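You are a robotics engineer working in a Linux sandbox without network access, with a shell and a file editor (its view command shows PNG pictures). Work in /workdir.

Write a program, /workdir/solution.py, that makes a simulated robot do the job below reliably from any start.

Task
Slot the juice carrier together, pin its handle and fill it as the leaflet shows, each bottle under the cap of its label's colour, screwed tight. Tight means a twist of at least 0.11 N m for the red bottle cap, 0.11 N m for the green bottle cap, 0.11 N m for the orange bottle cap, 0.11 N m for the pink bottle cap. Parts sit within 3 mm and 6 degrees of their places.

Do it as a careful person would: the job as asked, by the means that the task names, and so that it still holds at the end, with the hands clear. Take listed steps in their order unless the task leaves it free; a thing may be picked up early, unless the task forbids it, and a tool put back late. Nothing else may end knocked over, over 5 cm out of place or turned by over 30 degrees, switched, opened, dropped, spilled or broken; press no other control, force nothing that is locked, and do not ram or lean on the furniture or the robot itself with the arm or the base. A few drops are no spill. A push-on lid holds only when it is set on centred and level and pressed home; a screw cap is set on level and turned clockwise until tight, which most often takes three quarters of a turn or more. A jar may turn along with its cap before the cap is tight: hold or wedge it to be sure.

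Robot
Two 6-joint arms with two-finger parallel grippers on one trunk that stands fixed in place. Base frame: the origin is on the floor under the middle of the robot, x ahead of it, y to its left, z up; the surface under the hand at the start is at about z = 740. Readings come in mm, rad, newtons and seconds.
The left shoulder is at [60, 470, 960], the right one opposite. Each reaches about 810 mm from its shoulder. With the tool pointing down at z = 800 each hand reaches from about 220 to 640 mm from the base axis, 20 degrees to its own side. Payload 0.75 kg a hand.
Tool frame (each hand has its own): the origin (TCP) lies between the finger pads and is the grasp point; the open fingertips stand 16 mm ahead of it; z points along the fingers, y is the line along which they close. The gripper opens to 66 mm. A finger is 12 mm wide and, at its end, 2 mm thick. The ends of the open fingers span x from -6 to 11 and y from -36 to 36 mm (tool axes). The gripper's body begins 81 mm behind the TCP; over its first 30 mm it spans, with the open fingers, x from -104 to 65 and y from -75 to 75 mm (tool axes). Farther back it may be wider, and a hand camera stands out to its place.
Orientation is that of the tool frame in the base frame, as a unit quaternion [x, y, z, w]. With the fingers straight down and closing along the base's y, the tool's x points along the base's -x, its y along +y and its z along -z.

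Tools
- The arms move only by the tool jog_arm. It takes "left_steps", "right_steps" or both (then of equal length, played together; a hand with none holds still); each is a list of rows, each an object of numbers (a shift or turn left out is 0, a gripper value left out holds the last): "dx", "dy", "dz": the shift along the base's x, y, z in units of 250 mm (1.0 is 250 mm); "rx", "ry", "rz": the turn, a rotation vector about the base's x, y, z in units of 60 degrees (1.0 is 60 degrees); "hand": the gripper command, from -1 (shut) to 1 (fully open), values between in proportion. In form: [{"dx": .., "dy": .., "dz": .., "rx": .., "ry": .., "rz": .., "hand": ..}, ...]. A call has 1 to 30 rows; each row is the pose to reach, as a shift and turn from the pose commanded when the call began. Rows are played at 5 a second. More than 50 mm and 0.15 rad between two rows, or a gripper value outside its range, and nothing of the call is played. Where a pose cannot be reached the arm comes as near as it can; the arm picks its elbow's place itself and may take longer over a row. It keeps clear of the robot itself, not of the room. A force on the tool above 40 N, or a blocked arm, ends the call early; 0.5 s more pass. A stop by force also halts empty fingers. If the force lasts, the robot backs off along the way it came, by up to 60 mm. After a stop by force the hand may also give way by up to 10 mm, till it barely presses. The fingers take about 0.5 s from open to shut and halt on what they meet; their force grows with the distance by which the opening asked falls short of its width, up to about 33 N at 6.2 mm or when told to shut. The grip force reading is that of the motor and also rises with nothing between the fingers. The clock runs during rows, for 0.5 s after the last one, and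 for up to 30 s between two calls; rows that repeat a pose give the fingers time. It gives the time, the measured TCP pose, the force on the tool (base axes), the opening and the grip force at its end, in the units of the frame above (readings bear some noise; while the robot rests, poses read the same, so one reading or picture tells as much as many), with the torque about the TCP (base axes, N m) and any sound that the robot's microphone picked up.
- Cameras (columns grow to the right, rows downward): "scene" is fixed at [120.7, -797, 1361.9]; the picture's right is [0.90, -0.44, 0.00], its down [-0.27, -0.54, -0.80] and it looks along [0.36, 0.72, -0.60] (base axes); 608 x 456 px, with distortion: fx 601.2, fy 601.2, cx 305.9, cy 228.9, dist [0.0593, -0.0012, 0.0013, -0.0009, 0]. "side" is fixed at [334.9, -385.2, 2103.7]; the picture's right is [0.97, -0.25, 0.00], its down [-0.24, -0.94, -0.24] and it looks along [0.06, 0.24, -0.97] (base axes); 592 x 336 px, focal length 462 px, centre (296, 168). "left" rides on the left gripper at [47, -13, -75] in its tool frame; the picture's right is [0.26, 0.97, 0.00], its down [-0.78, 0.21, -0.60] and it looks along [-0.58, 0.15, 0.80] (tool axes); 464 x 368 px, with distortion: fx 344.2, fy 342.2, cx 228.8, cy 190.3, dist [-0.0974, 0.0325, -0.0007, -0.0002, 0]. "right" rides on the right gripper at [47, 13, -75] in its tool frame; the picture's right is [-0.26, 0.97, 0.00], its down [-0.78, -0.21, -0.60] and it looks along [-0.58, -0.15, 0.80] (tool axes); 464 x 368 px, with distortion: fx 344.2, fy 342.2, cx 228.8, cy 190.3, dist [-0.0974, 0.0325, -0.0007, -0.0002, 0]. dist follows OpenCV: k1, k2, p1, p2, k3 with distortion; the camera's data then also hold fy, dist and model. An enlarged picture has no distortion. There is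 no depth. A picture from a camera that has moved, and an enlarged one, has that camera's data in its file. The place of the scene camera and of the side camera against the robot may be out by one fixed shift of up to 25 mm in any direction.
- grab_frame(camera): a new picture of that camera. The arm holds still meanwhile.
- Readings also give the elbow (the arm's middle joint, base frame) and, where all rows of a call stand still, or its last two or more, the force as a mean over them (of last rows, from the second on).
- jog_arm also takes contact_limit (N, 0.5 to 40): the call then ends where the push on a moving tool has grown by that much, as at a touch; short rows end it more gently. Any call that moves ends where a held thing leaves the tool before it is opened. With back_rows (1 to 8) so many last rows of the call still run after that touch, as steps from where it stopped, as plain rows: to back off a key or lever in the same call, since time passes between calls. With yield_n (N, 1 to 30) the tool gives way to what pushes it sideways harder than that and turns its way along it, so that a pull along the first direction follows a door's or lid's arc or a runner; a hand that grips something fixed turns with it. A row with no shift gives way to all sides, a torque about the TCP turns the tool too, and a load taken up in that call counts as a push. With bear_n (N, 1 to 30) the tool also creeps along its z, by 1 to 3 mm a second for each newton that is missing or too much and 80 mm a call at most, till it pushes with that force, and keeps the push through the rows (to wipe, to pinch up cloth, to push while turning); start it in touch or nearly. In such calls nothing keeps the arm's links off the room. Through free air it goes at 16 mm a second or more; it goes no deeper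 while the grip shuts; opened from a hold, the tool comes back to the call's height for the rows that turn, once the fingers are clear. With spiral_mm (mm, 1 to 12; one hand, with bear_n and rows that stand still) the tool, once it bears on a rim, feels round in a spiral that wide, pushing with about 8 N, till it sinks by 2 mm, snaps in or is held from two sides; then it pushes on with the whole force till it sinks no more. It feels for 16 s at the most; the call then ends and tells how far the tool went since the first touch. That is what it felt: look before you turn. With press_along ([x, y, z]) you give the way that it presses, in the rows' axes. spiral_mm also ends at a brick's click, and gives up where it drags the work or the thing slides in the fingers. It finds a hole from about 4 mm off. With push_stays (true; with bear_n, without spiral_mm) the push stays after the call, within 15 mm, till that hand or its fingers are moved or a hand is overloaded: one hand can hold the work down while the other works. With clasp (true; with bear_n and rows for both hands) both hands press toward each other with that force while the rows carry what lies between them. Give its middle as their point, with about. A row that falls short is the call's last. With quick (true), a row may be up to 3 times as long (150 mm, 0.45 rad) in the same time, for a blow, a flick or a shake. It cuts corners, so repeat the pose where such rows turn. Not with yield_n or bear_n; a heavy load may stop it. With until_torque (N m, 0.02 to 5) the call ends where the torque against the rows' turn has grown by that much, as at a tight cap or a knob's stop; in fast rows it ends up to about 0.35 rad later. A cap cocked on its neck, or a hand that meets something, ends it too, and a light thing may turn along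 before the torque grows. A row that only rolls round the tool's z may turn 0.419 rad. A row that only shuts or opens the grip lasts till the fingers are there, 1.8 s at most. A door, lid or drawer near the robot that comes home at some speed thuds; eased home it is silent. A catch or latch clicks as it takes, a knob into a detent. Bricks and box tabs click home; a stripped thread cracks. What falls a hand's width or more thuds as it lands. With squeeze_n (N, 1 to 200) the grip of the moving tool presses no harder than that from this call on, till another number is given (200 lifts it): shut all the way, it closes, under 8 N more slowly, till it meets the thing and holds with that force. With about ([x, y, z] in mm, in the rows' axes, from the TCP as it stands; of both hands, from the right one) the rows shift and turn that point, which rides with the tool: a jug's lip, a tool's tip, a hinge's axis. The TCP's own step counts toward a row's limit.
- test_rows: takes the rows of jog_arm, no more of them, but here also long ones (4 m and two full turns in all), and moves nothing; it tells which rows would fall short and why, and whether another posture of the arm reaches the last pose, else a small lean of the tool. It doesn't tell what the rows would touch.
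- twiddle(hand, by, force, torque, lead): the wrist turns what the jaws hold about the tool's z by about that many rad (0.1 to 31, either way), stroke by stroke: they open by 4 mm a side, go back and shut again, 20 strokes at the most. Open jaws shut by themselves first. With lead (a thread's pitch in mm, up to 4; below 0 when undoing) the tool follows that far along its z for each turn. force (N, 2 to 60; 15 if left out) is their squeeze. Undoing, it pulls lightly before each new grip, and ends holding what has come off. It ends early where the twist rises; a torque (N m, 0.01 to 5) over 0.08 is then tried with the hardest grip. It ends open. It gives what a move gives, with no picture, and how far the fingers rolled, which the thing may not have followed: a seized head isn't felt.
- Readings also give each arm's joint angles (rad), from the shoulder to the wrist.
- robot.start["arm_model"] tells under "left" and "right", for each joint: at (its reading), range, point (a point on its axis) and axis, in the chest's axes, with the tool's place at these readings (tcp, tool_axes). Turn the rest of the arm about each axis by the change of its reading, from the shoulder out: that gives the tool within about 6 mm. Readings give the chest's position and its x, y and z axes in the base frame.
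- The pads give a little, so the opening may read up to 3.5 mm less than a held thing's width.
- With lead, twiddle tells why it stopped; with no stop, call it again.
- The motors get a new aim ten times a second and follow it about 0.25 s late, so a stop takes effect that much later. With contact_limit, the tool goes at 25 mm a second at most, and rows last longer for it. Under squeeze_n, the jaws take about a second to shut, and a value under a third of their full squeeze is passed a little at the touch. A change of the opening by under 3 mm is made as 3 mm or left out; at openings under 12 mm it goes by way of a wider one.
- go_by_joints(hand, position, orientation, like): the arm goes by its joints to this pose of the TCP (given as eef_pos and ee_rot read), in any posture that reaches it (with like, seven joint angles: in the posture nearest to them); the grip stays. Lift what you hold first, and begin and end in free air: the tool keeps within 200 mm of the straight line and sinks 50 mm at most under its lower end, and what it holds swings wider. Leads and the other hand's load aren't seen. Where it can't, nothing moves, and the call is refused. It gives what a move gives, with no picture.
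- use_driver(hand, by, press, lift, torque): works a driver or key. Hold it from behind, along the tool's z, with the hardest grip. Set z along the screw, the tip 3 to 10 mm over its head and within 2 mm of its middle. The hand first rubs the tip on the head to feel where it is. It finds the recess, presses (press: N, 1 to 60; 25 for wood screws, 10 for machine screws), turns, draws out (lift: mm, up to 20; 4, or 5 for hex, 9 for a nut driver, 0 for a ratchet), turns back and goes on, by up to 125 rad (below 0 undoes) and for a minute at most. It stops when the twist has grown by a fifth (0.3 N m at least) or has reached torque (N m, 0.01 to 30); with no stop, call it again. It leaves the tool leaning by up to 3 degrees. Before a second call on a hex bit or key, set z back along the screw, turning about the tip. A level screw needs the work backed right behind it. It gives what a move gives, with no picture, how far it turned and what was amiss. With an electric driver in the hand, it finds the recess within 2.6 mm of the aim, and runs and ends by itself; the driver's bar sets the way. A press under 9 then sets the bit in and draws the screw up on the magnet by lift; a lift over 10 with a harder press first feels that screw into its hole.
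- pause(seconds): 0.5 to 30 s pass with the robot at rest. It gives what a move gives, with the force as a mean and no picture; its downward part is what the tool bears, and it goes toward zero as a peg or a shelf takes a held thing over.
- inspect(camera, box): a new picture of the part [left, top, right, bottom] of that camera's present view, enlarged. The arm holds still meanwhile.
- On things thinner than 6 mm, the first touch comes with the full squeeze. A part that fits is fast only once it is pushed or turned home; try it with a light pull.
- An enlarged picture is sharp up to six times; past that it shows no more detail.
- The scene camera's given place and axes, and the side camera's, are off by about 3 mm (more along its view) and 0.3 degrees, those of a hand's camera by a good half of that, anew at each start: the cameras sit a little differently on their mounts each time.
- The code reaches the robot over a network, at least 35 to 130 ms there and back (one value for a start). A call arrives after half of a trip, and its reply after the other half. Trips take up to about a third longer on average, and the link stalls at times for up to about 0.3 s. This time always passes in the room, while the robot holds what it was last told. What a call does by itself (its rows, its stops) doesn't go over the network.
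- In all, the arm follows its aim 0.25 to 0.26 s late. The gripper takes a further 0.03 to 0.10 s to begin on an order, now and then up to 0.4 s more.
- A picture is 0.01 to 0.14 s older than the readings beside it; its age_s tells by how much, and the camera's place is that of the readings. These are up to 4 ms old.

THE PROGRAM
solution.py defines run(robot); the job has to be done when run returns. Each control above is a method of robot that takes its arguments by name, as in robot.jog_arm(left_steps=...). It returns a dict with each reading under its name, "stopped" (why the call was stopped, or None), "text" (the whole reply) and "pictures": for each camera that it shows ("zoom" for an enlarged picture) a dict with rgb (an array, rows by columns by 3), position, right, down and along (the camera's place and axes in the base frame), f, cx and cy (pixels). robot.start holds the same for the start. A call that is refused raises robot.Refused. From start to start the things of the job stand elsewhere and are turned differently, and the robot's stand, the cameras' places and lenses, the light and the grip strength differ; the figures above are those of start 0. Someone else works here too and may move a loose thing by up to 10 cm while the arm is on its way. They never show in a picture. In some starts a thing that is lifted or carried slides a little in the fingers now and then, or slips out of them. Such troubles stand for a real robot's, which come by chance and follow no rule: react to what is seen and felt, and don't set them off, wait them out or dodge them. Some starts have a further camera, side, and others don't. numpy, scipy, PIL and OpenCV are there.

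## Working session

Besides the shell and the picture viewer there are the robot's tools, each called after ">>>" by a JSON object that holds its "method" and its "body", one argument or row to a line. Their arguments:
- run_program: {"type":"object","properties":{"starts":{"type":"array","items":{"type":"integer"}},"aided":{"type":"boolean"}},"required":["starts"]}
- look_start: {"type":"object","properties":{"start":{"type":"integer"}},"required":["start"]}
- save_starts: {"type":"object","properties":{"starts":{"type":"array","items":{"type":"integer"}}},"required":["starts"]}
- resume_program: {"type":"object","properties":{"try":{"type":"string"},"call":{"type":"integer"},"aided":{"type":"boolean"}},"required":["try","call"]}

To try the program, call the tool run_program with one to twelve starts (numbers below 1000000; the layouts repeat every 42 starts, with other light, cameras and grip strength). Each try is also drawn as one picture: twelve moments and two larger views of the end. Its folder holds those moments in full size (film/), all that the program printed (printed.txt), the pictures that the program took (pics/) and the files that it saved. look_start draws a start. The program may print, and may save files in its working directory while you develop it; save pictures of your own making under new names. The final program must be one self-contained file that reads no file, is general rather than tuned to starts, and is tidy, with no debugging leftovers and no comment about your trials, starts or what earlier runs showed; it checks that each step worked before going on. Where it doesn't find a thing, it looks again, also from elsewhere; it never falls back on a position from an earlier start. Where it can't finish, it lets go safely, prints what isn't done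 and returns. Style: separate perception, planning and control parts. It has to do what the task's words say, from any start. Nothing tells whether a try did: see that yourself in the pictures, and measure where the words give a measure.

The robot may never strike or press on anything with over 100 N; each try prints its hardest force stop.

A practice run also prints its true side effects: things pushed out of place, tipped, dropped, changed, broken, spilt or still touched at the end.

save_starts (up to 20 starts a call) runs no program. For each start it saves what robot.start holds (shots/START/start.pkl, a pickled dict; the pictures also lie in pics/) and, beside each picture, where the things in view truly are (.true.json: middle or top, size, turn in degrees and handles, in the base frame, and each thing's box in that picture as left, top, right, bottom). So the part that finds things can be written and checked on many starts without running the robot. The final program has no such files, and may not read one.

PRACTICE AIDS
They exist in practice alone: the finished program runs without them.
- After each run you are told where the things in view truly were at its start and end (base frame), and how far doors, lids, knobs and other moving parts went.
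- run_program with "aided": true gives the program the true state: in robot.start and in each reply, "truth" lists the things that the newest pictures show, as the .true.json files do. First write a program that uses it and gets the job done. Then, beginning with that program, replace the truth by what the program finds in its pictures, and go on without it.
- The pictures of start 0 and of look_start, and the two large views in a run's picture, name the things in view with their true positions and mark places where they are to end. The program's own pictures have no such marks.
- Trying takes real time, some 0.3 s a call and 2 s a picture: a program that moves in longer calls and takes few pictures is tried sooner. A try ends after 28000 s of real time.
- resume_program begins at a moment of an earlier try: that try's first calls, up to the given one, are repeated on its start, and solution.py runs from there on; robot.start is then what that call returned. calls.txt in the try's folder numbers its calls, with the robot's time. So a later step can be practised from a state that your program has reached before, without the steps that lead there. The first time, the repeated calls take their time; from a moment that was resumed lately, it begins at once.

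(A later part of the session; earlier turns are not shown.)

```bash
cd /workdir && cat src/h_job.py
```

```text
from g_skills import *
# ======================================================================== the job

SURVEY = {'left': [(470, 330, .1, .25, 430), (590, 120, .45, .35, 450), (420, 20, .75, .2, 430), (270, 150, .9, 0, 400)],
          'right': [(400, 430, 0, .2, 430), (610, 320, .2, .35, 450), (560, 100, .5, .3, 450), (390, 60, .8, .15, 430),
                    (270, 220, .8, 0, 400)]}
STOCK = [(kind, colour) for kind in ROUND for colour in CELLS] + [('pin', None)] * 2
ATTEMPTS = 5


class Job(Worker):
    """The steps of the leaflet, each one checked."""

    def __init__(self, robot):
        super().__init__(robot)
        self.tours = 0

    def steps(self):
        """What is to be done, in order: (description, method, arguments)."""
        steps = [('finding the things', self.survey), ('bringing the floor within reach', self.prepare)]
        for k, (kind, place) in enumerate(BOARD_PLACES):
            steps.append((f'slotting in board {k + 1} ({kind})', self.fit_board, kind, place))
        for k, place in enumerate(PIN_PLACES):
            steps.append((f'bringing the hole for pin {k + 1} within reach', self.prepare))
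            steps.append((f'pushing pin {k + 1} home', self.fit_pin, place))
        steps.append(('bringing the cells within reach', self.prepare))
        steps += [(f'standing the {colour} bottle in its cell', self.fit_bottle, colour) for colour in CELLS]
        for colour in CELLS:
            steps += [(f'screwing the {colour} cap on', self.fit_cap, colour),
                      (f'tightening the {colour} cap', self.tighten_cap, colour)]
        steps += [(f'centring the {colour} bottle', self.centre_bottle, colour) for colour in CELLS]
        return steps + [('setting the pins right', self.check_pins), ('taking the hands away', self.retire)]

    def carry_out(self, step, *arguments):
        """Does a step, setting things right and beginning anew as long as it goes wrong."""
        trouble = None
        for attempt in range(ATTEMPTS):
            try:
                if trouble:
                    self.recover(trouble, attempt)
                return step(*arguments)
            except Trouble as error:
                note('TROUBLE', attempt, repr(error), DEV['n'], traceback.extract_tb(error.__traceback__)[-2][2:3], traceback.extract_tb(error.__traceback__)[-1][2:3])  #dbg
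                trouble = error
        raise trouble

    def recover(self, trouble, attempt):
        held = self.busy and self.busy.held
        self.get_clear(keep=held and held.kind in BOARDS and attempt % 3)
        if self.scene:
            self.relocate(self.scene.carrier)
            if isinstance(trouble, Missing) and trouble.thing is not self.scene.carrier:
                self.reclaim(trouble.thing)
            if isinstance(trouble, OutOfReach):
                self.get_clear()
                self.prepare(leave=True)

    def give_up(self):
        """Sets down what is in the hand and takes the hands away, as far as that can be done."""
        for _ in range(3):
            try:
                return self.get_clear()
            except Trouble as trouble:
                print(f'Could not get clear: {trouble}.')

    # -------------------------------------------------------------------- getting to know the scene

    def sight_floor(self, views):
        """Adds what some views show of the bare floor to the calibration; gives how many of them agree."""
        count = len(self.calibration.sightings)
        for view in views:
            fit = fit_floor(self.eyes.place(view), flat(*self.calibration.place))
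            note('calib', view.camera, fit and fit.match)  #dbg
            if fit:
                self.calibration.add(view, fit)
        misses = self.calibration.solve()[count:]
        note('misses', misses, self.calibration.place)  #dbg
        return np.sum(misses < 3)

    def calibrate(self, arm):
        """Looks at the floor from many sides, and reads those pictures again once the arm's errors are known."""
        views = []
        for view in self.tour(arm, plan_calibration(arm.chain, np.r_[self.calibration.place[:2], TABLE + DECK], 8)):
            self.sight_floor([view])
            views.append(view)
        for _ in range(4):
            self.calibration.forget(arm.side)
            agreeing = self.sight_floor(views)
            if agreeing == len(views):
                break
        if agreeing < 5:
            raise Trouble(f'the {arm.side} hand could not be calibrated')
        return views

    def tour(self, arm, postures):
        """Pictures from the hand's camera at each of the postures, the nearest one first."""
        postures = [q for q in postures if np.isfinite(q).all()]
        while postures:
            self.go(arm, postures.pop(np.argmin([np.abs(q - arm.q).max() for q in postures])))
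            yield self.eyes.snap(arm.side)

    def survey_postures(self, arm):
        """Postures that between them show all of the table, from other sides each time."""
        s, swerve = SIDES[arm.side], (0, .4, -.4, .2, -.2)[self.tours // 2 % 5]
        self.tours += 1
        return [arm.chain.solve(arm.chain.looking_at(np.array([x, -s * y, TABLE + 10]), (azimuth + swerve) * s,
                                                     tilt + abs(swerve) / 4, distance))
                for x, y, azimuth, tilt, distance in SURVEY[arm.side]]

    def survey(self):
        """Calibrates arms and cameras on the carrier's floor and finds all things."""
        self.calibration.reset()
        eyes = [view.given[:3, 3] for view in self.eyes.wide.values()]
        for arm in self.arms.values():
            arm.rest = plan_rest(arm.chain, eyes)
            arm.jump(arm.rest)
        views = self.eyes.overview()
        for arm in self.arms.values():
            views += self.tour(arm, self.survey_postures(arm))
        floor = find_floor(views)
        if floor is None:
            raise Trouble('the floor of the carrier is not to be seen')
        self.calibration.place = np.r_[floor[:2, 3], yaw_of(floor)]
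        closer = self.calibrate(self.arms['right']) + self.calibrate(self.arms['left'])
        self.retire()
        self.sight_floor(self.eyes.close_ups(apply(flat(*self.calibration.place), SHAPES['floor'].corners), margin=35))
        views = [self.eyes.place(view) for view in views if self.calibration.count(view.camera)]
        closer = [self.eyes.place(view) for view in closer]
        try:
            self.scene = self.take_stock(views, closer)
        except Trouble:
            for arm in self.arms.values():
                views += self.tour(arm, self.survey_postures(arm))
            self.scene = self.take_stock(views, closer)
        self.eyes.wide = {camera: view for camera, view in self.eyes.wide.items() if self.calibration.count(camera)}

    def take_stock(self, views, closer):
        things = [Thing('floor', flat(*self.calibration.place))]
        rack = find_rack(views + closer, solids(things))
        if not rack:
            raise Trouble('the rack of boards is not to be seen')
        things += rack
        things += filter(None, [find_leaflet(views, solids(things))])
        views = views + closer
        for kind, colour in STOCK:
            thing, sure = find_loose(views, kind, colour, solids(things))
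            note('found', thing, sure, thing and thing.T[:2, 3])  #dbg
            if sure < .3:
                raise Trouble(f'a {kind} is not to be seen')
            things.append(thing)
        label = label_side(views, things[0].T, solids(things))
        note('label', label)  #dbg
        if label < 0:
            things[0].T = things[0].T @ spin(Z * np.pi)
        front, left = find_table(views, things)
        things += find_strangers(views, things) + [Thing('stand', flat(0, 0))]
        dump(self, 'stock', views[:2], [Fit(t.shape, t.T, spread(0, 0)) for t in things], [])  #dbg
        return Scene(things, front, left)

    def searches(self, point):
        """More and more pictures of the table round a point, and at last of all of it, each with its area."""
        self.retire()
        point, others = np.r_[point[:2], TABLE + 10], self.obstacles(self.arms['right'])
        area, points = around(shift(point), 130), point + np.vstack([ring(r, 0) for r in (50, 110)])
        yield self.eyes.overview() + self.eyes.close_ups(points, margin=30), area
        sights = []
        for arm in sorted(self.arms.values(), key=lambda arm: np.linalg.norm(arm.chain.shoulder - point)) * 2:
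            T = plan_view(arm.chain, point, points, 110, others, sights)
            if T is not None:
                self.go(arm, arm.chain.solve(T))
                sights.append(unit(point - (T @ arm.chain.mount)[:3, 3]))
                yield [self.eyes.snap(arm.side)], area
        for arm in self.arms.values():
            yield list(self.tour(arm, self.survey_postures(arm))), WORK_AREA

    def relocate(self, thing):
        """Looks for a thing that is not where it was."""
        others, views = self.scene.solids([thing] + self.scene.cargo * (thing is self.scene.carrier)), []
        for more, area in self.searches(thing.T[:3, 3]):
            views += more
            if thing.loose:
                found, sure = find_loose(views, thing.kind, thing.colour, others, area)
                T = found.T if sure > .42 else None
            else:
                fit = locate(views, thing, others, (4.5, 16, 120) if thing is self.scene.carrier else (4.5, 16))
                T, sure = resting(thing, fit.T) if fit.match > MATCH[thing.kind] else None, fit.match
            dump(self, f'relocate {thing}', more[:3], [] if T is None else [Fit(thing.shape, T, spread(0, 0))], [thing.T], sure=sure)  #dbg
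            if T is not None:
                self.scene.move(thing, T)
                return
        raise Trouble(f'the {thing} is nowhere to be seen')

    def reclaim(self, thing):
        """Looks on the table for a thing that has gone missing; failing that it may be where it was bound for."""
        self.scene.unload(thing)
        thing.T = thing.home
        try:
            self.relocate(thing)
        except Trouble:
            if thing.bound_for is None:
                raise
            thing.T = self.scene.carrier.T @ thing.bound_for
            self.scene.load(thing)

    def refresh(self):
        """Makes sure by the fixed cameras that the loose things still stand where they stood."""
        views = self.eyes.overview()
        for thing in self.scene.loose([arm.held for arm in self.arms.values()]):
            others = self.scene.solids([thing])
            clear = [view for view in views if view.sees(thing.points(), others).mean() > .85]
            if clear and colour_at(clear, thing, thing.T, others) < .15:
                note('moved?', thing, [v.camera for v in clear])  #dbg
                self.relocate(thing)

    # -------------------------------------------------------------------- moving things

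    def park(self, thing, takers=tuple(SIDES), keep_out=None, sweeps=(), grip=None, depth=0):
        """Sets a loose thing aside, where one of the takers can fetch it."""
        def berth():
            found = plan_parking(self.scene, self.chains, thing, takers, keep_out, sweeps, grip)
            if not found:
                raise OutOfReach(f'there is no room to set the {thing} down')
            return found

        keep_out = keep_out or Thing('carrier', self.scene.carrier.T).hulls()
        self.let_go(self.transfer(thing, berth, None, keep_out, depth + 1))

    def make_way(self, sweeps, but, keep_out=None, depth=0):
        """Sets aside one loose thing that is in the hand's way; tells whether there was any."""
        blockers = in_the_way(sweeps, self.scene.loose(but))
        if blockers:
            keep_out = keep_out or Thing('carrier', self.scene.carrier.T).hulls()
            self.park(blockers[0], keep_out=keep_out, sweeps=sweeps, depth=depth)
        return bool(blockers)

    def transfer(self, thing, berth_of, host, keep_out=None, depth=0):
        """Brings a thing to its berth, clearing the way or changing hands if need be; gives the arm that holds it."""
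        arm = self.busy_with(thing)
        if arm:
            berth = berth_of()
            plan = plan_transfer(self.scene, {arm.side: arm.chain}, thing, berth, inv(arm.in_hand))
            if plan:
                self.put(plan, berth, host)
                return arm
            self.put_back(arm)
        for _ in range(7):
            berth = berth_of()
            plan = plan_transfer(self.scene, self.chains, thing, berth)
            note('plan', thing, plan and (plan.side, plan.cost, lean_of(plan.grip @ DOWN) / DEG, plan.opening, plan.short, in_the_way(plan.sweeps, self.scene.loose([thing]))))  #dbg
            if plan is None:
                takers = takers_of(self.scene, self.chains, thing, berth)
                if not (takers and thing.loose) or depth:
                    raise OutOfReach(f'the place for the {thing} is out of reach')
                self.park(thing, takers, grip=berth.grips and berth.grips[0][0])
            elif depth > 1 or not self.make_way(plan.sweeps, [thing], keep_out, depth):
                thing.home, thing.bound_for = thing.T, host and inv(self.scene.carrier.T) @ plan.goal @ plan.turn
                if self.take(thing, plan):
                    self.put(plan, berth, host)
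                    return self.arms[plan.side]
                self.relocate(thing)
        raise Trouble(f'no way was found to move the {thing}')

    def reach(self, paths, widths, costs, but):
        """Chooses among ways to work at the carrier and clears the chosen one; gives the arm and the choice."""
        for _ in range(5):
            plan = plan_reach(self.scene, self.chains, paths, widths, costs, but)
            note('reach', plan and plan[:3])  #dbg
            if plan is None:
                break
            if not self.make_way(plan.sweeps, but):
                return self.arms[plan.side], plan.choice
        raise OutOfReach(f'the {but[0]} cannot be reached')

    def clear_site(self, site, keep_out=()):
        """Sets aside, as far as there is room, the things that the carrier would shut in at a site."""
        for thing in trapped(self.scene, self.chains, site):
            note('trapped', thing)  #dbg
            try:
                self.park(thing, keep_out=Thing('carrier', site).hulls() + list(keep_out))
            except OutOfReach:
                continue

    def move_carrier(self, site, jobs, margin):
        """Slides the carrier to a site, near enough for some jobs; tells whether there was a way."""
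        scene, cleared, near = self.scene, False, (8, 5)
        for _ in range(10):
            here = scene.carrier.T
            within = all(np.isfinite(job_cost(scene, self.chains, here[None], job)) for job in jobs)
            if alike(site, here, *near) and within:
                self.clear_site(here)
                return True
            plan = None if alike(site, here, 2, 1) else plan_drag(scene, self.chains, site, margin)
            note('drag plan', plan and (plan.side, plan.cost, len(plan.sites), plan.blockers))  #dbg
            if plan is None:
                break
            swept = [hull.moved(T) for T in plan.sites[::3] for hull in footprint(12)]
            if plan.blockers:
                self.park(plan.blockers[0], keep_out=swept + Thing('carrier', site).hulls(), sweeps=plan.sweeps)
            elif not cleared:
                self.clear_site(site, swept)
                cleared = True
            elif not self.drag(plan):
                self.relocate(scene.carrier)
            elif alike(site, plan.sites[-1], 2, 1):
                near = (20, 8)
        return False

    # -------------------------------------------------------------------- the steps of the leaflet

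    def prepare(self, leave=False):
        """Brings the carrier to where the coming steps are within reach, if that is worth it or must be."""
        self.refresh()
        now, *later = jobs_ahead(self.scene, self.chains)
        margin = 45 if self.scene.all('handle') else 25
        for jobs in [now, now[:4]][:1 + (len(now) > 4)]:
            for site in rank_sites(self.scene, self.chains, jobs, later, margin, leave):
                note('site', len(jobs), site[:2, 3], yaw_of(site) / DEG, 'from', self.scene.carrier.T[:2, 3], yaw_of(self.scene.carrier.T) / DEG)  #dbg
                try:
                    if self.move_carrier(site, jobs, margin):
                        return
                except OutOfReach:
                    continue
        raise Trouble('the carrier cannot be brought within reach')

    def bring(self, part, host, place):
        """Takes a part to its place against a host, unless it is in the carrier already."""
        if part not in self.scene.cargo:
            if not self.busy_with(part):
                self.refresh()
            arm = self.transfer(part, lambda: berth_for(part.kind, host.T, place), host)
            self.scene.load(part)
            self.let_go(arm)

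    def misfit(self, part, place):
        """Looks at a part in the carrier; gives its twist from its place."""
        if not self.busy:
            self.watch(part)
        at = self.seating(self.busy, part)[1]
        off = min((untwist(inv(place @ turn) @ at) for turn in likenesses(part.kind)), key=lambda x: abs(x[5]))
        note('MISFIT', part, off)  #dbg
        return off

    def watch(self, thing):
        """Brings a hand's camera to where it sees a thing."""
        points = thing.points()
        for arm in sorted(self.arms.values(), key=lambda arm: np.linalg.norm(arm.chain.shoulder - points[0])):
            T = plan_view(arm.chain, points.mean(0), points, 50, self.scene.solids([thing]))
            if T is not None:
                return self.go(arm, arm.chain.solve(T))
        raise Trouble(f'there is no view of the {thing}')

    def fit_board(self, kind, place):
        board = self.scene.first(kind)
        self.bring(board, self.scene.carrier, place)
        for _ in range(4):
            off = self.misfit(board, place)
            if np.linalg.norm(off[:3]) < 2.2 and np.linalg.norm(off[3:]) < 3.5 * DEG:
                return self.scene.build_in(board, place)
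            paths, costs = tap_paths(board)
            arm, choice = self.reach(paths, (0, 0, 0), costs, [board])
            self.tap(arm, paths[choice])
        raise Trouble(f'the {kind} board does not sit in its place')

    def fit_pin(self, place):
        scene = self.scene
        berth = berth_for('pin', scene.carrier.T, place)

        def cost(pin):
            plan = pin.loose and plan_transfer(scene, self.chains, pin, berth)
            return plan.cost if plan else np.inf if pin.loose else -1

        pin = min(scene.pins_left(), key=cost)
        self.bring(pin, scene.carrier, place)
        self.seat_pin(pin, place)
        scene.pinned.append(pin)

    def seat_pin(self, pin, place):
        """Works a pin that is in its hole till it is home and square; tells whether it was so already."""
        above = 3.7
        for attempt in range(6):
            off = self.misfit(pin, place)
            if off[0] < -3.5 or off[0] < -2 and attempt > 2:
                paths, widths, costs = squeeze_paths(place)
                arm, choice = self.reach(self.scene.carrier.T @ paths, widths, costs, [pin])
                above = self.squeeze(arm, pin, place, choice, above)
            elif off[0] < -2 or abs(off[3]) > 4 * DEG:
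                paths, widths, costs = square_paths(place)
                arm, choice = self.reach(self.scene.carrier.T @ paths, widths, costs, [pin])
                self.roll(arm, pin, place, paths[choice])
            else:
                return attempt == 0
        raise Trouble('the pin does not sit in its place')

    def check_pins(self):
        """Sets the pins right, which the work on the bottles shakes round, till each has stayed so."""
        for turn in range(6):
            pin = self.scene.pinned[turn % 2]
            self.watch(pin)
            if self.seat_pin(pin, PIN_PLACES[turn % 2]) and turn:
                return
        raise Trouble('the pins do not stay square')

    def fit_bottle(self, colour):
        bottle = self.scene.first('bottle', colour)
        self.bring(bottle, self.scene.carrier, CELLS[colour])
        off = self.misfit(bottle, CELLS[colour])
        if np.abs(off[:2]).max() > 6 or abs(off[2]) > 3:
            raise Trouble(f'the {bottle} does not stand in its cell')
        bottle.T = self.scene.carrier.T @ CELLS[colour] @ shift(*off[:2], 0)

    def view_cap(self, colour, down=False):
        """Looks at a cap, which may be known to be screwed down, from where it can be turned.

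        Gives the arm and the plan for that, and the poses of the cell and of the cap as this arm sees them.
        """
        bottle, cap = self.scene.first('bottle', colour), self.scene.first('cap', colour)
        if down:
            cap.T = bottle.T @ shift(0, 0, CAP_DOWN)
        plan = plan_strokes(self.scene, self.chains, bottle, cap)
        if plan is None:
            raise OutOfReach(f'the {cap} cannot be turned')
        arm = self.arms[plan.side]
        above = flat(*cap.T[:2, 3], plan.start - plan.sweep / 2, cap.T[2, 3]) @ plan.rim @ shift(0, 0, -APPROACH)
        self.hover(arm, above, RIM_OPENING + 3)
        carrier, at = self.seating(arm, cap, down)
        bottle.T[:2, 3] = cap.T[:2, 3]
        DEV['colour'] = colour  #dbg
        note('cap at', at[:3, 3] - CELLS[colour][:3, 3] - Z * CAP_DOWN, lean_of(at) / DEG, 'strokes', plan.side, plan.cost, lean_of(plan.rim @ DOWN) / DEG, plan.sweep / DEG)  #dbg
        spy_cap(self, arm, 'view')  #dbg
        return arm, plan, carrier @ CELLS[colour], carrier @ at

    def fit_cap(self, colour):
        cap = self.scene.first('cap', colour)
        self.bring(cap, self.scene.first('bottle', colour), shift(0, 0, CAP_SET))
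        arm, plan, cell, seen = self.view_cap(colour)
        self.run_down(arm, plan, seen[:3, 3], RUN_DOWN)
        arm, plan, cell, seen = self.view_cap(colour)
        if (inv(cell) @ seen)[2, 3] > CAP_DOWN + 2.3 or lean_of(seen) > 8 * DEG:
            raise Trouble(f'the {cap} does not screw down')

    def tighten_cap(self, colour):
        """Stands the bottle in the outer corner of its cell, which keeps it from tipping, and wrings its cap."""
        bottle, cap = self.scene.first('bottle', colour), self.scene.first('cap', colour)
        arm, plan, cell, seen = self.view_cap(colour, down=True)
        outward = self.scene.carrier.T[:3, :3] @ (np.sign(CELLS[colour][:3, 3]) * [1, 1, 0])
        corner = cell[:3, 3] + 3.5 * outward
        self.nudge(arm, plan, seen[:3, 3], corner)
        cap.T[:2, 3] = bottle.T[:2, 3] = corner[:2]
        self.tighten(arm, plan, bottle, cap, unit(outward))

    def centre_bottle(self, colour):
        for tolerance in (1.2, 1.4, 1.7, 2.0, 2.0):
            arm, plan, cell, seen = self.view_cap(colour, down=True)
            if np.linalg.norm((seen - cell)[:2, 3]) < tolerance:
                return
            self.nudge(arm, plan, seen[:3, 3], cell[:3, 3])
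            self.scene.first('bottle', colour).T[:2, 3] = cell[:2, 3]
        raise Trouble(f'the {colour} bottle does not stand in the middle of its cell')


def run(robot):
    job = Job(robot)
    steps, undone = job.steps(), []
    for k, (description, step, *arguments) in enumerate(steps):
        try:
            job.carry_out(step, *arguments)
        except Trouble as trouble:
            print(f'Gave up {description}: {trouble}.')
            job.give_up()
            if step not in (job.tighten_cap, job.centre_bottle, job.check_pins):
                undone += [description for description, *_ in steps[k:]]
                break
            undone.append(description)
    print(f'Not done: {", ".join(undone)}.' if undone else 'The carrier is built, pinned, filled and capped.')
```

```bash
cd /workdir && cat src/g_skills.py
```

```text
from f_control import *
# ======================================================================== skills

IN_HAND_DOUBT = {'cross': spread([2, .4, 2], [1.2, 2.5, .7]), 'side': spread([2, .4, 2], [1.2, 2.5, .7]),
                 'handle': spread([2, .4, 2], [1, 2, .7]), 'pin': spread([1.5, .4, 1.2], [1, 1.5, 1]),
                 'bottle': spread([1.5, .4, 2], [1.2, 3, 0]), 'cap': spread([1.5, .4, 1.5], [2, 3, 0])}
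FLOOR_DOUBT = spread([3, 3, 1.2], [.2, .2, 2])
# How things may sit in the carrier: the twists to try, and the doubt that is then left.
SEATS = {'board': ([0, 0, steps(14, 2) + 8, 0, steps(.09, .03), 0], spread(2, 2)),
         'pin': ([steps(12, 1.5), 0, 0, steps(.3, .1), 0, 0], spread([2, .3, .3], [8, 1, .7])),
         'bottle': ([steps(4, 2), steps(4, 2), 0, 0, 0, 0], spread([2, 2, .7], 0)),
         'cap': ([steps(8, 2), steps(8, 2), steps(4, 2), 0, 0, 0], spread([2.5, 2.5, 1.5], [2, 2, 0])),
         'upright': ([steps(8, 2), steps(8, 2), 0, 0, 0, 0], spread([2.5, 2.5, .3], 0))}
RUN_DOWN = 600 * DEG    # the turn that takes a cap down its thread with some to spare
TIGHT = .11             # N m that a cap has to take
WRING = .28             # N m at which a stroke is ended
SQUASH = .7             # how far a pressed cap and the fingertips give


class Worker:
    """Both arms and the cameras at work on a scene."""

    def __init__(self, robot):
        self.link, self.calibration = Link(robot), Calibration()
        self.arms = {side: Arm(self.link, side, self.calibration) for side in SIDES}
        self.eyes = Eyes(self.link, self.arms, self.calibration)
        self.scene = None
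        self.busy = None            # the arm that is over the table

    @property
    def chains(self):
        return self.calibration.chains

    def busy_with(self, thing):
        """The arm that holds a thing, if any."""
        return next((arm for arm in self.arms.values() if arm.held is thing), None)

    def obstacles(self, arm):
        if self.scene:
            return self.scene.solids([arm.held])
        leaflet = SHAPES['leaflet'].hulls[0].corners * [1, 3, 1]
        return [block((150, 900), (-700, 700), (TABLE, TABLE + 145), 50), Hull.round(apply(flat(575, 0), leaflet), 50)]

    # -------------------------------------------------------------------- travel

    def go(self, arm, q):
        """Takes an arm to joint angles by a clear way, once the other one is at rest."""
        if self.busy not in (None, arm):
            self.retire()
        parts = gripper(arm.width) + ([h.moved(arm.in_hand) for h in arm.held.shape.hulls] if arm.held else [])
        corners = np.isfinite(q).all() and plan_route(arm.chain, arm.q, q, parts, self.obstacles(arm), arm.rest)
        if corners is None or corners is False:
            raise Trouble('there is no clear way for the hand')
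        self.busy = arm
        stopped = corners and arm.travel(corners, 28 if arm.held else 42)
        if stopped:
            raise Trouble(f'the {arm.side} arm was stopped on its way: {stopped}')
        self.resume(arm)

    def hover(self, arm, T, opening):
        """Takes the open hand to a pose."""
        if self.busy not in (None, arm):
            self.retire()
        near = self.busy and clearance(gripper(max(opening, arm.width)), arm.T, self.obstacles(arm)) < 4
        if not near:
            arm.grip(opening)
        self.go(arm, arm.chain.solve(T))
        if near:
            arm.grip(opening)

    def retire(self):
        """Folds the arm that is over the table back to its rest."""
        if self.busy:
            self.go(self.busy, self.busy.rest)
            self.busy = None

    def draw_back(self, arm, distance=APPROACH):
        """Pulls the empty hand back along its fingers, as far as the arm's reach allows."""
        start = arm.chain.tool(arm.target)
        for back, up in ((distance, 0), (distance * .7, 0), (distance * .3, distance * .5), (0, distance * .6)):
            T = shift(Z * up) @ start @ shift(0, 0, -back)
            if np.isfinite(arm.chain.solve(T)).all():
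                arm.glide(between(start, T, .3), 4, free=False)
                arm.glide(T, 12, free=False)
                break
        self.resume(arm)

    def resume(self, arm):
        """Gets an arm that has been stopped back in step with the robot's aim, once it is in free air."""
        if not arm.in_step and not arm.held and clearance(gripper(arm.width), arm.T, self.obstacles(arm)) > 8:
            arm.jump(arm.q)
            note('resumed', DEV['t'], arm.miss(arm.chain.tool(arm.target)))  #dbg

    # -------------------------------------------------------------------- looking closely

    def views_of(self, arm, points, but=(), margin=12):
        return [self.eyes.snap(arm.side)] + self.eyes.close_ups(points, self.scene.solids(but), margin)

    def sight(self, arm, thing):
        """Looks at a thing from where the hand is; gives its pose as this arm sees it, or None."""
        others = self.scene.solids([thing])
        views = self.views_of(arm, thing.points(), [thing])
        fit = locate(views, thing, others)
        colour = colour_at(views, thing, fit.T, others) if thing.loose else 1
        dump(self, f'sight {thing}', views, [fit], [thing.T], colour=colour)  #dbg
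        return fit.T if fit.match > MATCH[thing.kind] and colour > .3 else None

    def sight_load(self, arm, host, goal):
        """Looks at the held thing and the host that it is to go into; gives the host's pose as this arm sees it."""
        thing = arm.held
        T = arm.T @ arm.in_hand
        views = self.views_of(arm, np.vstack([thing.points(T), thing.points(goal)]), [thing, host])
        others = self.scene.solids([thing, host])

        def fitted(T, at):
            fits = [Fit(thing.shape, T, IN_HAND_DOUBT[thing.kind])]
            if host:
                turns = [1, 1, 0] if host.kind in ROUND else [.3, .3, 1.2]
                fits.append(Fit(host.shape, at, spread([2.5, 2.5, 1.2], turns)))
            align(views, fits, others, 4)
            return fits

        fits = fitted(T, host and host.T)
        if fits[0].match < .88 or host and fits[1].match < MATCH[host.kind] + .15:
            pads = apply(inv(arm.in_hand), [PAD, 0, TIP - 6])
            slid = seek(views, thing.shape, T, [steps(8, 2), 0, steps(10, 2), 0, steps(.3, .04), 0],
                        others + (host.hulls() if host else []), pads)
            again = fitted(slid, host and locate(views, host, others + [h.moved(slid) for h in thing.shape.hulls]).T)
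            note('again', *[f.match for f in fits + again], untwist(inv(T) @ again[0].T))  #dbg
            fits = [b if b.match > a.match + .06 else a for a, b in zip(fits, again)]
        dump(self, f'load {thing}', views, fits, [T] + ([host.T] if host else []))  #dbg
        if fits[0].match < .4:
            raise Trouble(f'the {thing} is not where it was in the hand')
        arm.in_hand = inv(arm.T) @ fits[0].T
        if host and fits[1].match < MATCH[host.kind] - .05:
            raise Missing(host)
        return fits[-1].T

    def seating(self, arm, thing, upright=False):
        """Looks how a thing sits in the carrier, or only where it stands if it is known to be upright.

        Gives the carrier's pose as this arm sees it, and the thing's pose against the carrier.
        """
        carrier = self.scene.carrier
        views = self.views_of(arm, thing.points(), [thing], 60 if upright else 12)
        others = self.scene.solids([thing, carrier])
        base = locate(views, carrier, others + thing.hulls())
        if base.match < MATCH['floor'] - .05:
            dump(self, f'no carrier {thing}', views, [base], [carrier.T])  #dbg
            raise Missing(carrier)
        axes, doubt = SEATS['upright' if upright else 'board' if thing.kind in BOARDS else thing.kind]
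        if upright:
            base = Fit(SHAPES['empty'], flat(*base.T[:2, 3], yaw_of(base.T), base.T[2, 3]), FLOOR_DOUBT)

        def fitted(T):
            pair = [Fit(thing.shape, T, doubt), copy.copy(base)]
            align(views, pair, others, 2.5)
            return pair

        expected = base.T @ (thing.bound_for if thing.kind in BOARDS else inv(carrier.T) @ thing.T)
        sought = seek(views, thing.shape, expected, axes, others + [h.moved(base.T) for h in carrier.shape.hulls])
        fit, base = max(map(fitted, [sought, expected][:1 + (thing.kind in BOARDS)]), key=lambda pair: pair[0].match)
        dump(self, f'seat {thing}', views, [fit, base], [thing.T, carrier.T])  #dbg
        self.scene.move_carrier(levelled(carrier, base.T))
        if fit.match < MATCH[thing.kind] - .1:
            raise Missing(thing)
        T = carrier.T @ inv(base.T) @ fit.T
        thing.T = levelled(thing, T) if upright else T
        return base.T, inv(base.T) @ fit.T

    # -------------------------------------------------------------------- taking and putting

    def close_in(self, arm, T):
        """Brings the open fingers down their own axis to a pose."""
        for back in (28, 16, 8, 3, 0):
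            there = T @ shift(0, 0, -back)
            arm.glide(there, 6 if back > 10 else 3)
            if back == 16:
                arm.settle(there, 1.0, 2, T[:3, 2])
            if (there[:3, 3] - arm.T[:3, 3]) @ T[:3, 2] > (9 if back > 16 else 5):
                arm.glide(T @ shift(0, 0, -APPROACH), free=False)
                raise Trouble('the fingers met something on their way in')
        arm.settle(T, .9, 2)
        note('close_in miss', arm.miss(T) @ T[:3, :3])  #dbg

    def take(self, thing, plan):
        """Picks a thing up; False if it is no longer where it was."""
        arm = self.arms[plan.side]

        def tool(T, lean):
            return T @ plan.likeness @ leaning(thing.kind, lean) @ plan.grip

        self.hover(arm, tool(thing.T, plan.lean) @ shift(0, 0, -APPROACH), plan.opening)
        seen = self.sight(arm, thing)
        if seen is None:
            return False
        thing.T = resting(thing, seen)
        self.close_in(arm, tool(seen, plan.lean))
        if plan.lean.any() and thing.kind in BOARDS:
            arm.glide(tool(seen, plan.lean / 4), 5, opening=10)
        arm.grip(0)
        note('width', arm.width)  #dbg
        off = untwist(plan.grip @ inv(arm.T) @ seen @ plan.likeness)
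        thing.T = thing.T @ plan.likeness
        if not arm.holds(span_of(thing.kind, plan.grip)):
            raise Missing(thing)
        closing = np.abs(plan.grip[:3, 1])
        arm.held, arm.in_hand = thing, inv(plan.grip) @ twist(off * np.r_[1 - closing, closing])
        start = arm.chain.tool(arm.target)
        arm.glide(shift(Z * 12) @ start, 3, free=False)
        arm.glide(shift(Z * 25) @ start, 7)
        return True

    def advance(self, arm, way, mouth, stop, circle=0.0):
        """Moves the held thing along its way till it is there or held up; gives the distance that is left.

        It may go in circles through the mouth, so as to find it.
        """
        outward = unit(way(1)[:3, 3] - way(0)[:3, 3])

        def left():
            return arm.miss(way(0)) @ outward

        distance = left()
        while distance > stop and left() - distance < 4:
            if circle and distance < mouth + 2.5:
                side = unit(np.cross(outward, Z if abs(outward[2]) < .7 else X))
                turns = [circle * min(1, k / 3, (22 - k) / 3) * rot(outward * k * .9) @ side for k in range(1, 23)]
                tools = [shift(off) @ way(d) for off, d in zip(turns, np.linspace(mouth, mouth - 5, len(turns)))]
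                arm.follow(arm.chain.solve(np.array(tools)), False, exact=True)
                distance, circle = mouth - 5, 0
            else:
                distance = max(distance - (3 if distance > mouth - 6 else 5), stop)
                arm.glide(way(distance), 2, free=distance > mouth + 1.5)
            if distance > mouth - 6 or distance <= stop or left() - distance > 2: note('   adv', distance, left(), arm.miss(way(left())))  #dbg
        return left()

    def press(self, arm, force):
        """Pushes down with a force that grows and eases off again."""
        for share in (.5, 1, 0):
            arm.follow([arm.target] * 2, False, -Z * force * share)

    def put(self, plan, berth, host):
        """Brings the held thing into its berth, which rides with a host or else is on the table."""
        arm = self.arms[plan.side]
        thing = arm.held
        place = inv(host.T) @ plan.goal if host else None
        goal = plan.goal

        def way(distance):
            return goal @ berth.offset(distance) @ plan.turn @ inv(arm.in_hand)

        def look():
            nonlocal goal
            seen = self.sight_load(arm, host, goal)
            if host:
                goal = seen @ place
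                self.scene.move(host, levelled(host, seen))

        def enter(attempt):
            if host or attempt:
                arm.glide(way(berth.mouth + 6), 5)
                look()
            arm.glide(way(berth.mouth + 4), 4)
            arm.settle(way(berth.mouth + 4), .7, 3, unit(way(1)[:3, 3] - way(0)[:3, 3]))
            pinning = host and thing.kind == 'pin'
            circle = min(attempt + pinning, 2) * 1.3 if host else 0
            left = self.advance(arm, way, berth.mouth, plan.short, circle)
            if pinning:
                look()
                left = -(inv(goal) @ arm.T @ arm.in_hand)[0, 3] - 1.5
                note('pin off', (inv(goal) @ arm.T @ arm.in_hand)[:3, 3])  #dbg
            if left > plan.short + 4.5:
                arm.glide(way(berth.mouth + 8), 4, free=False)
            return left <= plan.short + 4.5

        self.go(arm, arm.chain.solve(way(berth.distances[-1])))
        try:
            look()
            if not any(enter(attempt) for attempt in range(5)):
                raise Trouble(f'the {thing} does not go in')
        except Trouble:
            if arm.held:
                arm.glide(way(berth.distances[-1]), 4, free=False)
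            raise
        if not plan.short and thing.kind != 'pin':
            self.press(arm, 4)
        thing.T = goal @ plan.turn if host else levelled(thing, arm.T @ arm.in_hand)

    def put_back(self, arm):
        """Returns the held thing to where it was taken from."""
        home = arm.held.T @ inv(arm.in_hand)
        self.go(arm, arm.chain.solve(shift(Z * 25) @ home))
        arm.settle(shift(Z * 20) @ home)
        self.advance(arm, lambda height: shift(Z * height) @ home, 14, 0)
        self.let_go(arm)

    def let_go(self, arm):
        arm.grip(arm.span + 6)
        arm.held = None
        self.draw_back(arm)

    def get_clear(self, keep=False):
        """Brings the working hand out of whatever it was at; what it holds, it keeps or puts back."""
        arm = self.busy
        if arm and arm.held and not keep:
            self.put_back(arm)
        elif arm and not arm.held:
            if arm.width > arm.opening + 1.5:
                arm.grip(arm.width + 7)
            if clearance(gripper(arm.width), arm.T, self.obstacles(arm)) < 15:
                self.draw_back(arm)
        self.retire()

    # -------------------------------------------------------------------- pushing, squeezing, turning

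    def tap(self, arm, path):
        """Presses a board down with the shut fingertips."""
        self.hover(arm, path[0], 0)
        arm.glide(path[1], 6)
        self.advance(arm, lambda distance: shift(0, 0, distance) @ path[2], 3, -12)
        self.press(arm, 8)
        arm.glide(path[0], 6, free=False)

    def squeeze(self, arm, pin, place, choice, above):
        """Pushes a pin home between the fingers, the far one on the back of the fork.

        The fingertips keep above the pin's axis, so as to let its end out; gives how far above they had best be.
        """
        def tool(span, height):
            return carrier @ squeezing(place, choice, FORK_Y - span / 2, height)

        carrier = self.scene.carrier.T
        self.hover(arm, tool(59, APPROACH), 66)
        carrier, at = self.seating(arm, pin)
        span = FORK_Y - at[1, 3] + PIN_HEAD / 2
        note('span', span)  #dbg
        through = PIN_HEAD + PIN_SHAFT
        if span > through + 3:
            self.close_in(arm, tool(span, -2))
            arm.glide(tool(through, -2), 2, free=False, opening=through - 5, squeeze_n=30)
            arm.grip(through - 5, 30)
            note('squeezed', arm.width)  #dbg
            arm.grip(arm.width + 9)
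        else:
            arm.grip(through + 9)
            self.close_in(arm, tool(through - 4, above))
        for _ in range(2):
            arm.glide(tool(through - 4, above), 3)
            arm.settle(tool(through - 4, above), .8, 2)
            arm.grip(PIN_SPAN - 7, 30)
            excess = arm.width - PIN_SPAN
            note('squeezed', arm.width, above, arm.miss(tool(through - 4, above)))  #dbg
            arm.grip(through + 7)
            above += 1.2 * np.sign(excess) * (abs(excess) > 1.6)
            if excess < 1.6:
                break
        self.draw_back(arm)
        pin.T = self.scene.carrier.T @ place @ rolled(place, PIN_ROLL)
        return above

    def roll(self, arm, pin, place, path):
        """Takes a pin by its head, rolls it square and moves it right home; the path is given against the carrier."""
        self.hover(arm, self.scene.carrier.T @ path[0], 24)
        carrier, at = self.seating(arm, pin)
        grip = inv(place @ rolled(place, PIN_ROLL)) @ path[2]
        off = untwist(inv(place) @ at)
        roll = np.clip(off[3] * np.sign(place[0, 3]), 8 * DEG, 28 * DEG)
        note('roll', off)  #dbg
        self.close_in(arm, carrier @ place @ shift(np.clip(off[0], -4, 0), 0, 0) @ rolled(place, roll) @ grip)
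        arm.grip(0)
        note('width', arm.width)  #dbg
        arm.glide(carrier @ place @ grip, 8, free=False)
        arm.grip(20)
        self.draw_back(arm)
        pin.T = self.scene.carrier.T @ place

    def swing(self, arm, axis, grip, start, end, step=7 * DEG, **options):
        """Carries a grip round an upright axis from one yaw to another."""
        yaws = np.linspace(start, end, int(abs(end - start) / step) + 2)
        tools = np.array([flat(*axis[:2], yaw, axis[2]) @ grip for yaw in np.r_[yaws, end]])
        return arm.follow(arm.chain.solve(tools), **options)

    def grip_cap(self, arm):
        arm.grip(0)
        if not arm.holds(THICKNESS['cap']):
            raise Trouble('the fingers missed the cap')

    def run_down(self, arm, plan, axis, turn):
        """Turns a cap by its rim, stroke by stroke, pressing the bottle on its floor."""
        start, end, lowest = plan.start, plan.start - plan.sweep, axis[2] - 3.5
        self.close_in(arm, flat(*axis[:2], (start + end) / 2, axis[2]) @ plan.rim)
        for stroke in range(round(turn / plan.sweep)):
            self.swing(arm, axis, plan.rim, end if stroke else (start + end) / 2, start)
            self.grip_cap(arm)
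            self.swing(arm, axis, plan.rim, start, end, free=False, push=-Z * 9)
            arm.follow([arm.target] * 2, False)
            arm.grip(RIM_OPENING)
            axis = np.r_[axis[:2], max(axis[2] - THREAD * plan.sweep, lowest)]
            spy_cap(self, arm, f'rim {stroke}')  #dbg
        self.swing(arm, axis, plan.rim, end, (start + end) / 2)
        self.draw_back(arm)

    def nudge(self, arm, plan, axis, goal):
        """Lifts a bottle a little by its cap, which is at an axis, and sets it down with its foot at a goal."""
        tool = flat(*axis[:2], plan.start - plan.sweep / 2, axis[2]) @ plan.rim
        self.close_in(arm, tool)
        self.grip_cap(arm)
        foot = axis - Z * CAP_DOWN
        arm.in_hand = shift(apply(inv(arm.T), foot) * [1, 0, 1])
        arm.held = Thing('cap', shift(foot))
        there = pose(tool[:3, :3], np.r_[goal[:2], foot[2]]) @ inv(arm.in_hand)
        try:
            arm.glide(shift(Z * 10) @ tool, 3, free=False)
            arm.glide(shift(Z * 10) @ there, 3)
            arm.glide(shift(Z * 2) @ there, 2)
            arm.settle(shift(Z * 2) @ there, .7, 3)
            note('nudge miss', arm.miss(shift(Z * 2) @ there), 'by', goal[:2] - axis[:2])  #dbg
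        except Missing:
            raise Trouble('the bottle slipped out of the fingers') from None
        finally:
            arm.held = None
            arm.grip(RIM_OPENING)
        self.draw_back(arm)
        spy_cap(self, arm, 'nudged')  #dbg

    def wring(self, arm, plan, grip, axis, push):
        """One stroke with the fingertips pressed on a cap's top, which pins the bottle to its floor.

        Gives the height of the cap, the twist (N m) that the wrist met, and how far the hand was drawn back.
        """
        sweep = min(plan.sweep, 36 * DEG)
        start = plan.start - (plan.sweep - sweep) / 2

        def tool(yaw, up=0):
            return flat(*axis[:2], yaw, axis[2] + up) @ grip

        arm.glide(tool(start + 5 * DEG, 7), 12)
        arm.glide(tool(start, 4), 4)
        arm.settle(tool(start, 4), .8, 2, Z)
        idle = arm.twist
        arm.glide(tool(start), 2, free=False)
        if arm.follow([arm.target] * 7, False, np.outer([.2, .4, .6, .8, .9, 1, 1], push)):
            arm.glide(tool(start, 7), 3)
            return None
        height = axis[2] + arm.miss(tool(start))[2]
        stopped = self.swing(arm, axis, grip, start, start - sweep, 3 * DEG, free=False, push=push, exact=True,
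                             until_torque=WRING)
        met = WRING if stopped and 'torque' in stopped else idle - arm.twist
        yaw = yaw_of(arm.T @ inv(grip))
        drawn = -arm.miss(tool(yaw)) @ rot(Z * yaw)[:, 0]
        note('   wring', height, idle, met, stopped and stopped[:50], 'drawn', drawn, arm.miss(tool(yaw)), np.array(self.link.readings[arm.side + '_ft_force']))  #dbg
        arm.glide(tool(yaw, 7), 2.5, free=False)
        return height, met, drawn

    def tighten(self, arm, plan, bottle, cap, towards):
        """Wrings a cap till it sinks no more and resists.

        A hand that is drawn back or forth bears more on one fingertip, and is rocked so as to even that out.
        """
        arm.grip(TOP_OPENING)
        force, rock, level, heights, twists = 18.0, .8 * DEG, None, [], []
        for _ in range(14):
            seen = self.sight(arm, cap)
            if seen is None:
                raise Trouble(f'the {cap} is not to be seen on its bottle')
            cap.T[:2, 3] = bottle.T[:2, 3] = seen[:2, 3]
            level = level or seen[2, 3]
            result = self.wring(arm, plan, rocked(plan.top, rock), np.r_[seen[:2, 3], level], (.2 * towards - Z) * force)
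            spy_cap(self, arm, f'top {force} {level:.1f} rock {rock / DEG:.1f}')  #dbg
            if result is None:
                force -= 2
                continue
            height, met, drawn = result
            heights.append(height)
            twists.append(met)
            level += np.clip(height + SQUASH - level, -1.5, 1.5)
            rock = np.clip(rock + np.clip(.2 * drawn, -1.2, 1.2) * DEG, -3 * DEG, 4 * DEG)
            steady = len(heights) > 3 and np.mean(heights[-4:-2]) - np.mean(heights[-2:]) < .3
            if steady and np.sort(twists[-8:])[-2] > TIGHT + (.05 if len(twists) < 8 else 0):
                return self.draw_back(arm, 30)
        raise Trouble(f'the {cap} does not get tight')

    def drag(self, plan):
        """Slides the carrier over the table, with its weight eased; False if it is not where it should be."""
        arm, carrier = self.arms[plan.side], self.scene.carrier
        self.hover(arm, carrier.T @ plan.grip @ shift(0, 0, -APPROACH), plan.opening)
        seen = self.sight(arm, carrier)
        if seen is None:
            return False
        self.close_in(arm, seen @ plan.grip)
        arm.grip(0)
        note('width', arm.width)  #dbg
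        hold = inv(levelled(carrier, seen)) @ arm.T

        def reached():
            return levelled(carrier, arm.T @ inv(hold))

        site = aim = plan.sites[-1]
        eased = shift(2 * Z)
        stopped = arm.follow(arm.chain.solve(eased @ np.concatenate([plan.sites, [site]]) @ hold), False)
        for _ in range(2):
            note('drag', stopped, untwist(inv(site @ hold) @ arm.T))  #dbg
            aim = aim @ inv(reached()) @ site
            if stopped or alike(reached(), site, 3, 2) or not alike(aim, site, 20, 10) \
                    or not np.isfinite(arm.chain.solve(eased @ aim @ hold)).all():
                break
            stopped = arm.glide(eased @ aim @ hold, 4, free=False)
        arm.glide(reached() @ hold, 3, free=False)
        self.press(arm, 4)
        note('dragged', stopped, untwist(inv(site @ hold) @ arm.T))  #dbg
        self.scene.move_carrier(reached())
        arm.grip(plan.opening)
        self.draw_back(arm)
        seen = self.sight(arm, carrier)
        if seen is not None:
            self.scene.move_carrier(levelled(carrier, seen))
        return seen is not None
```

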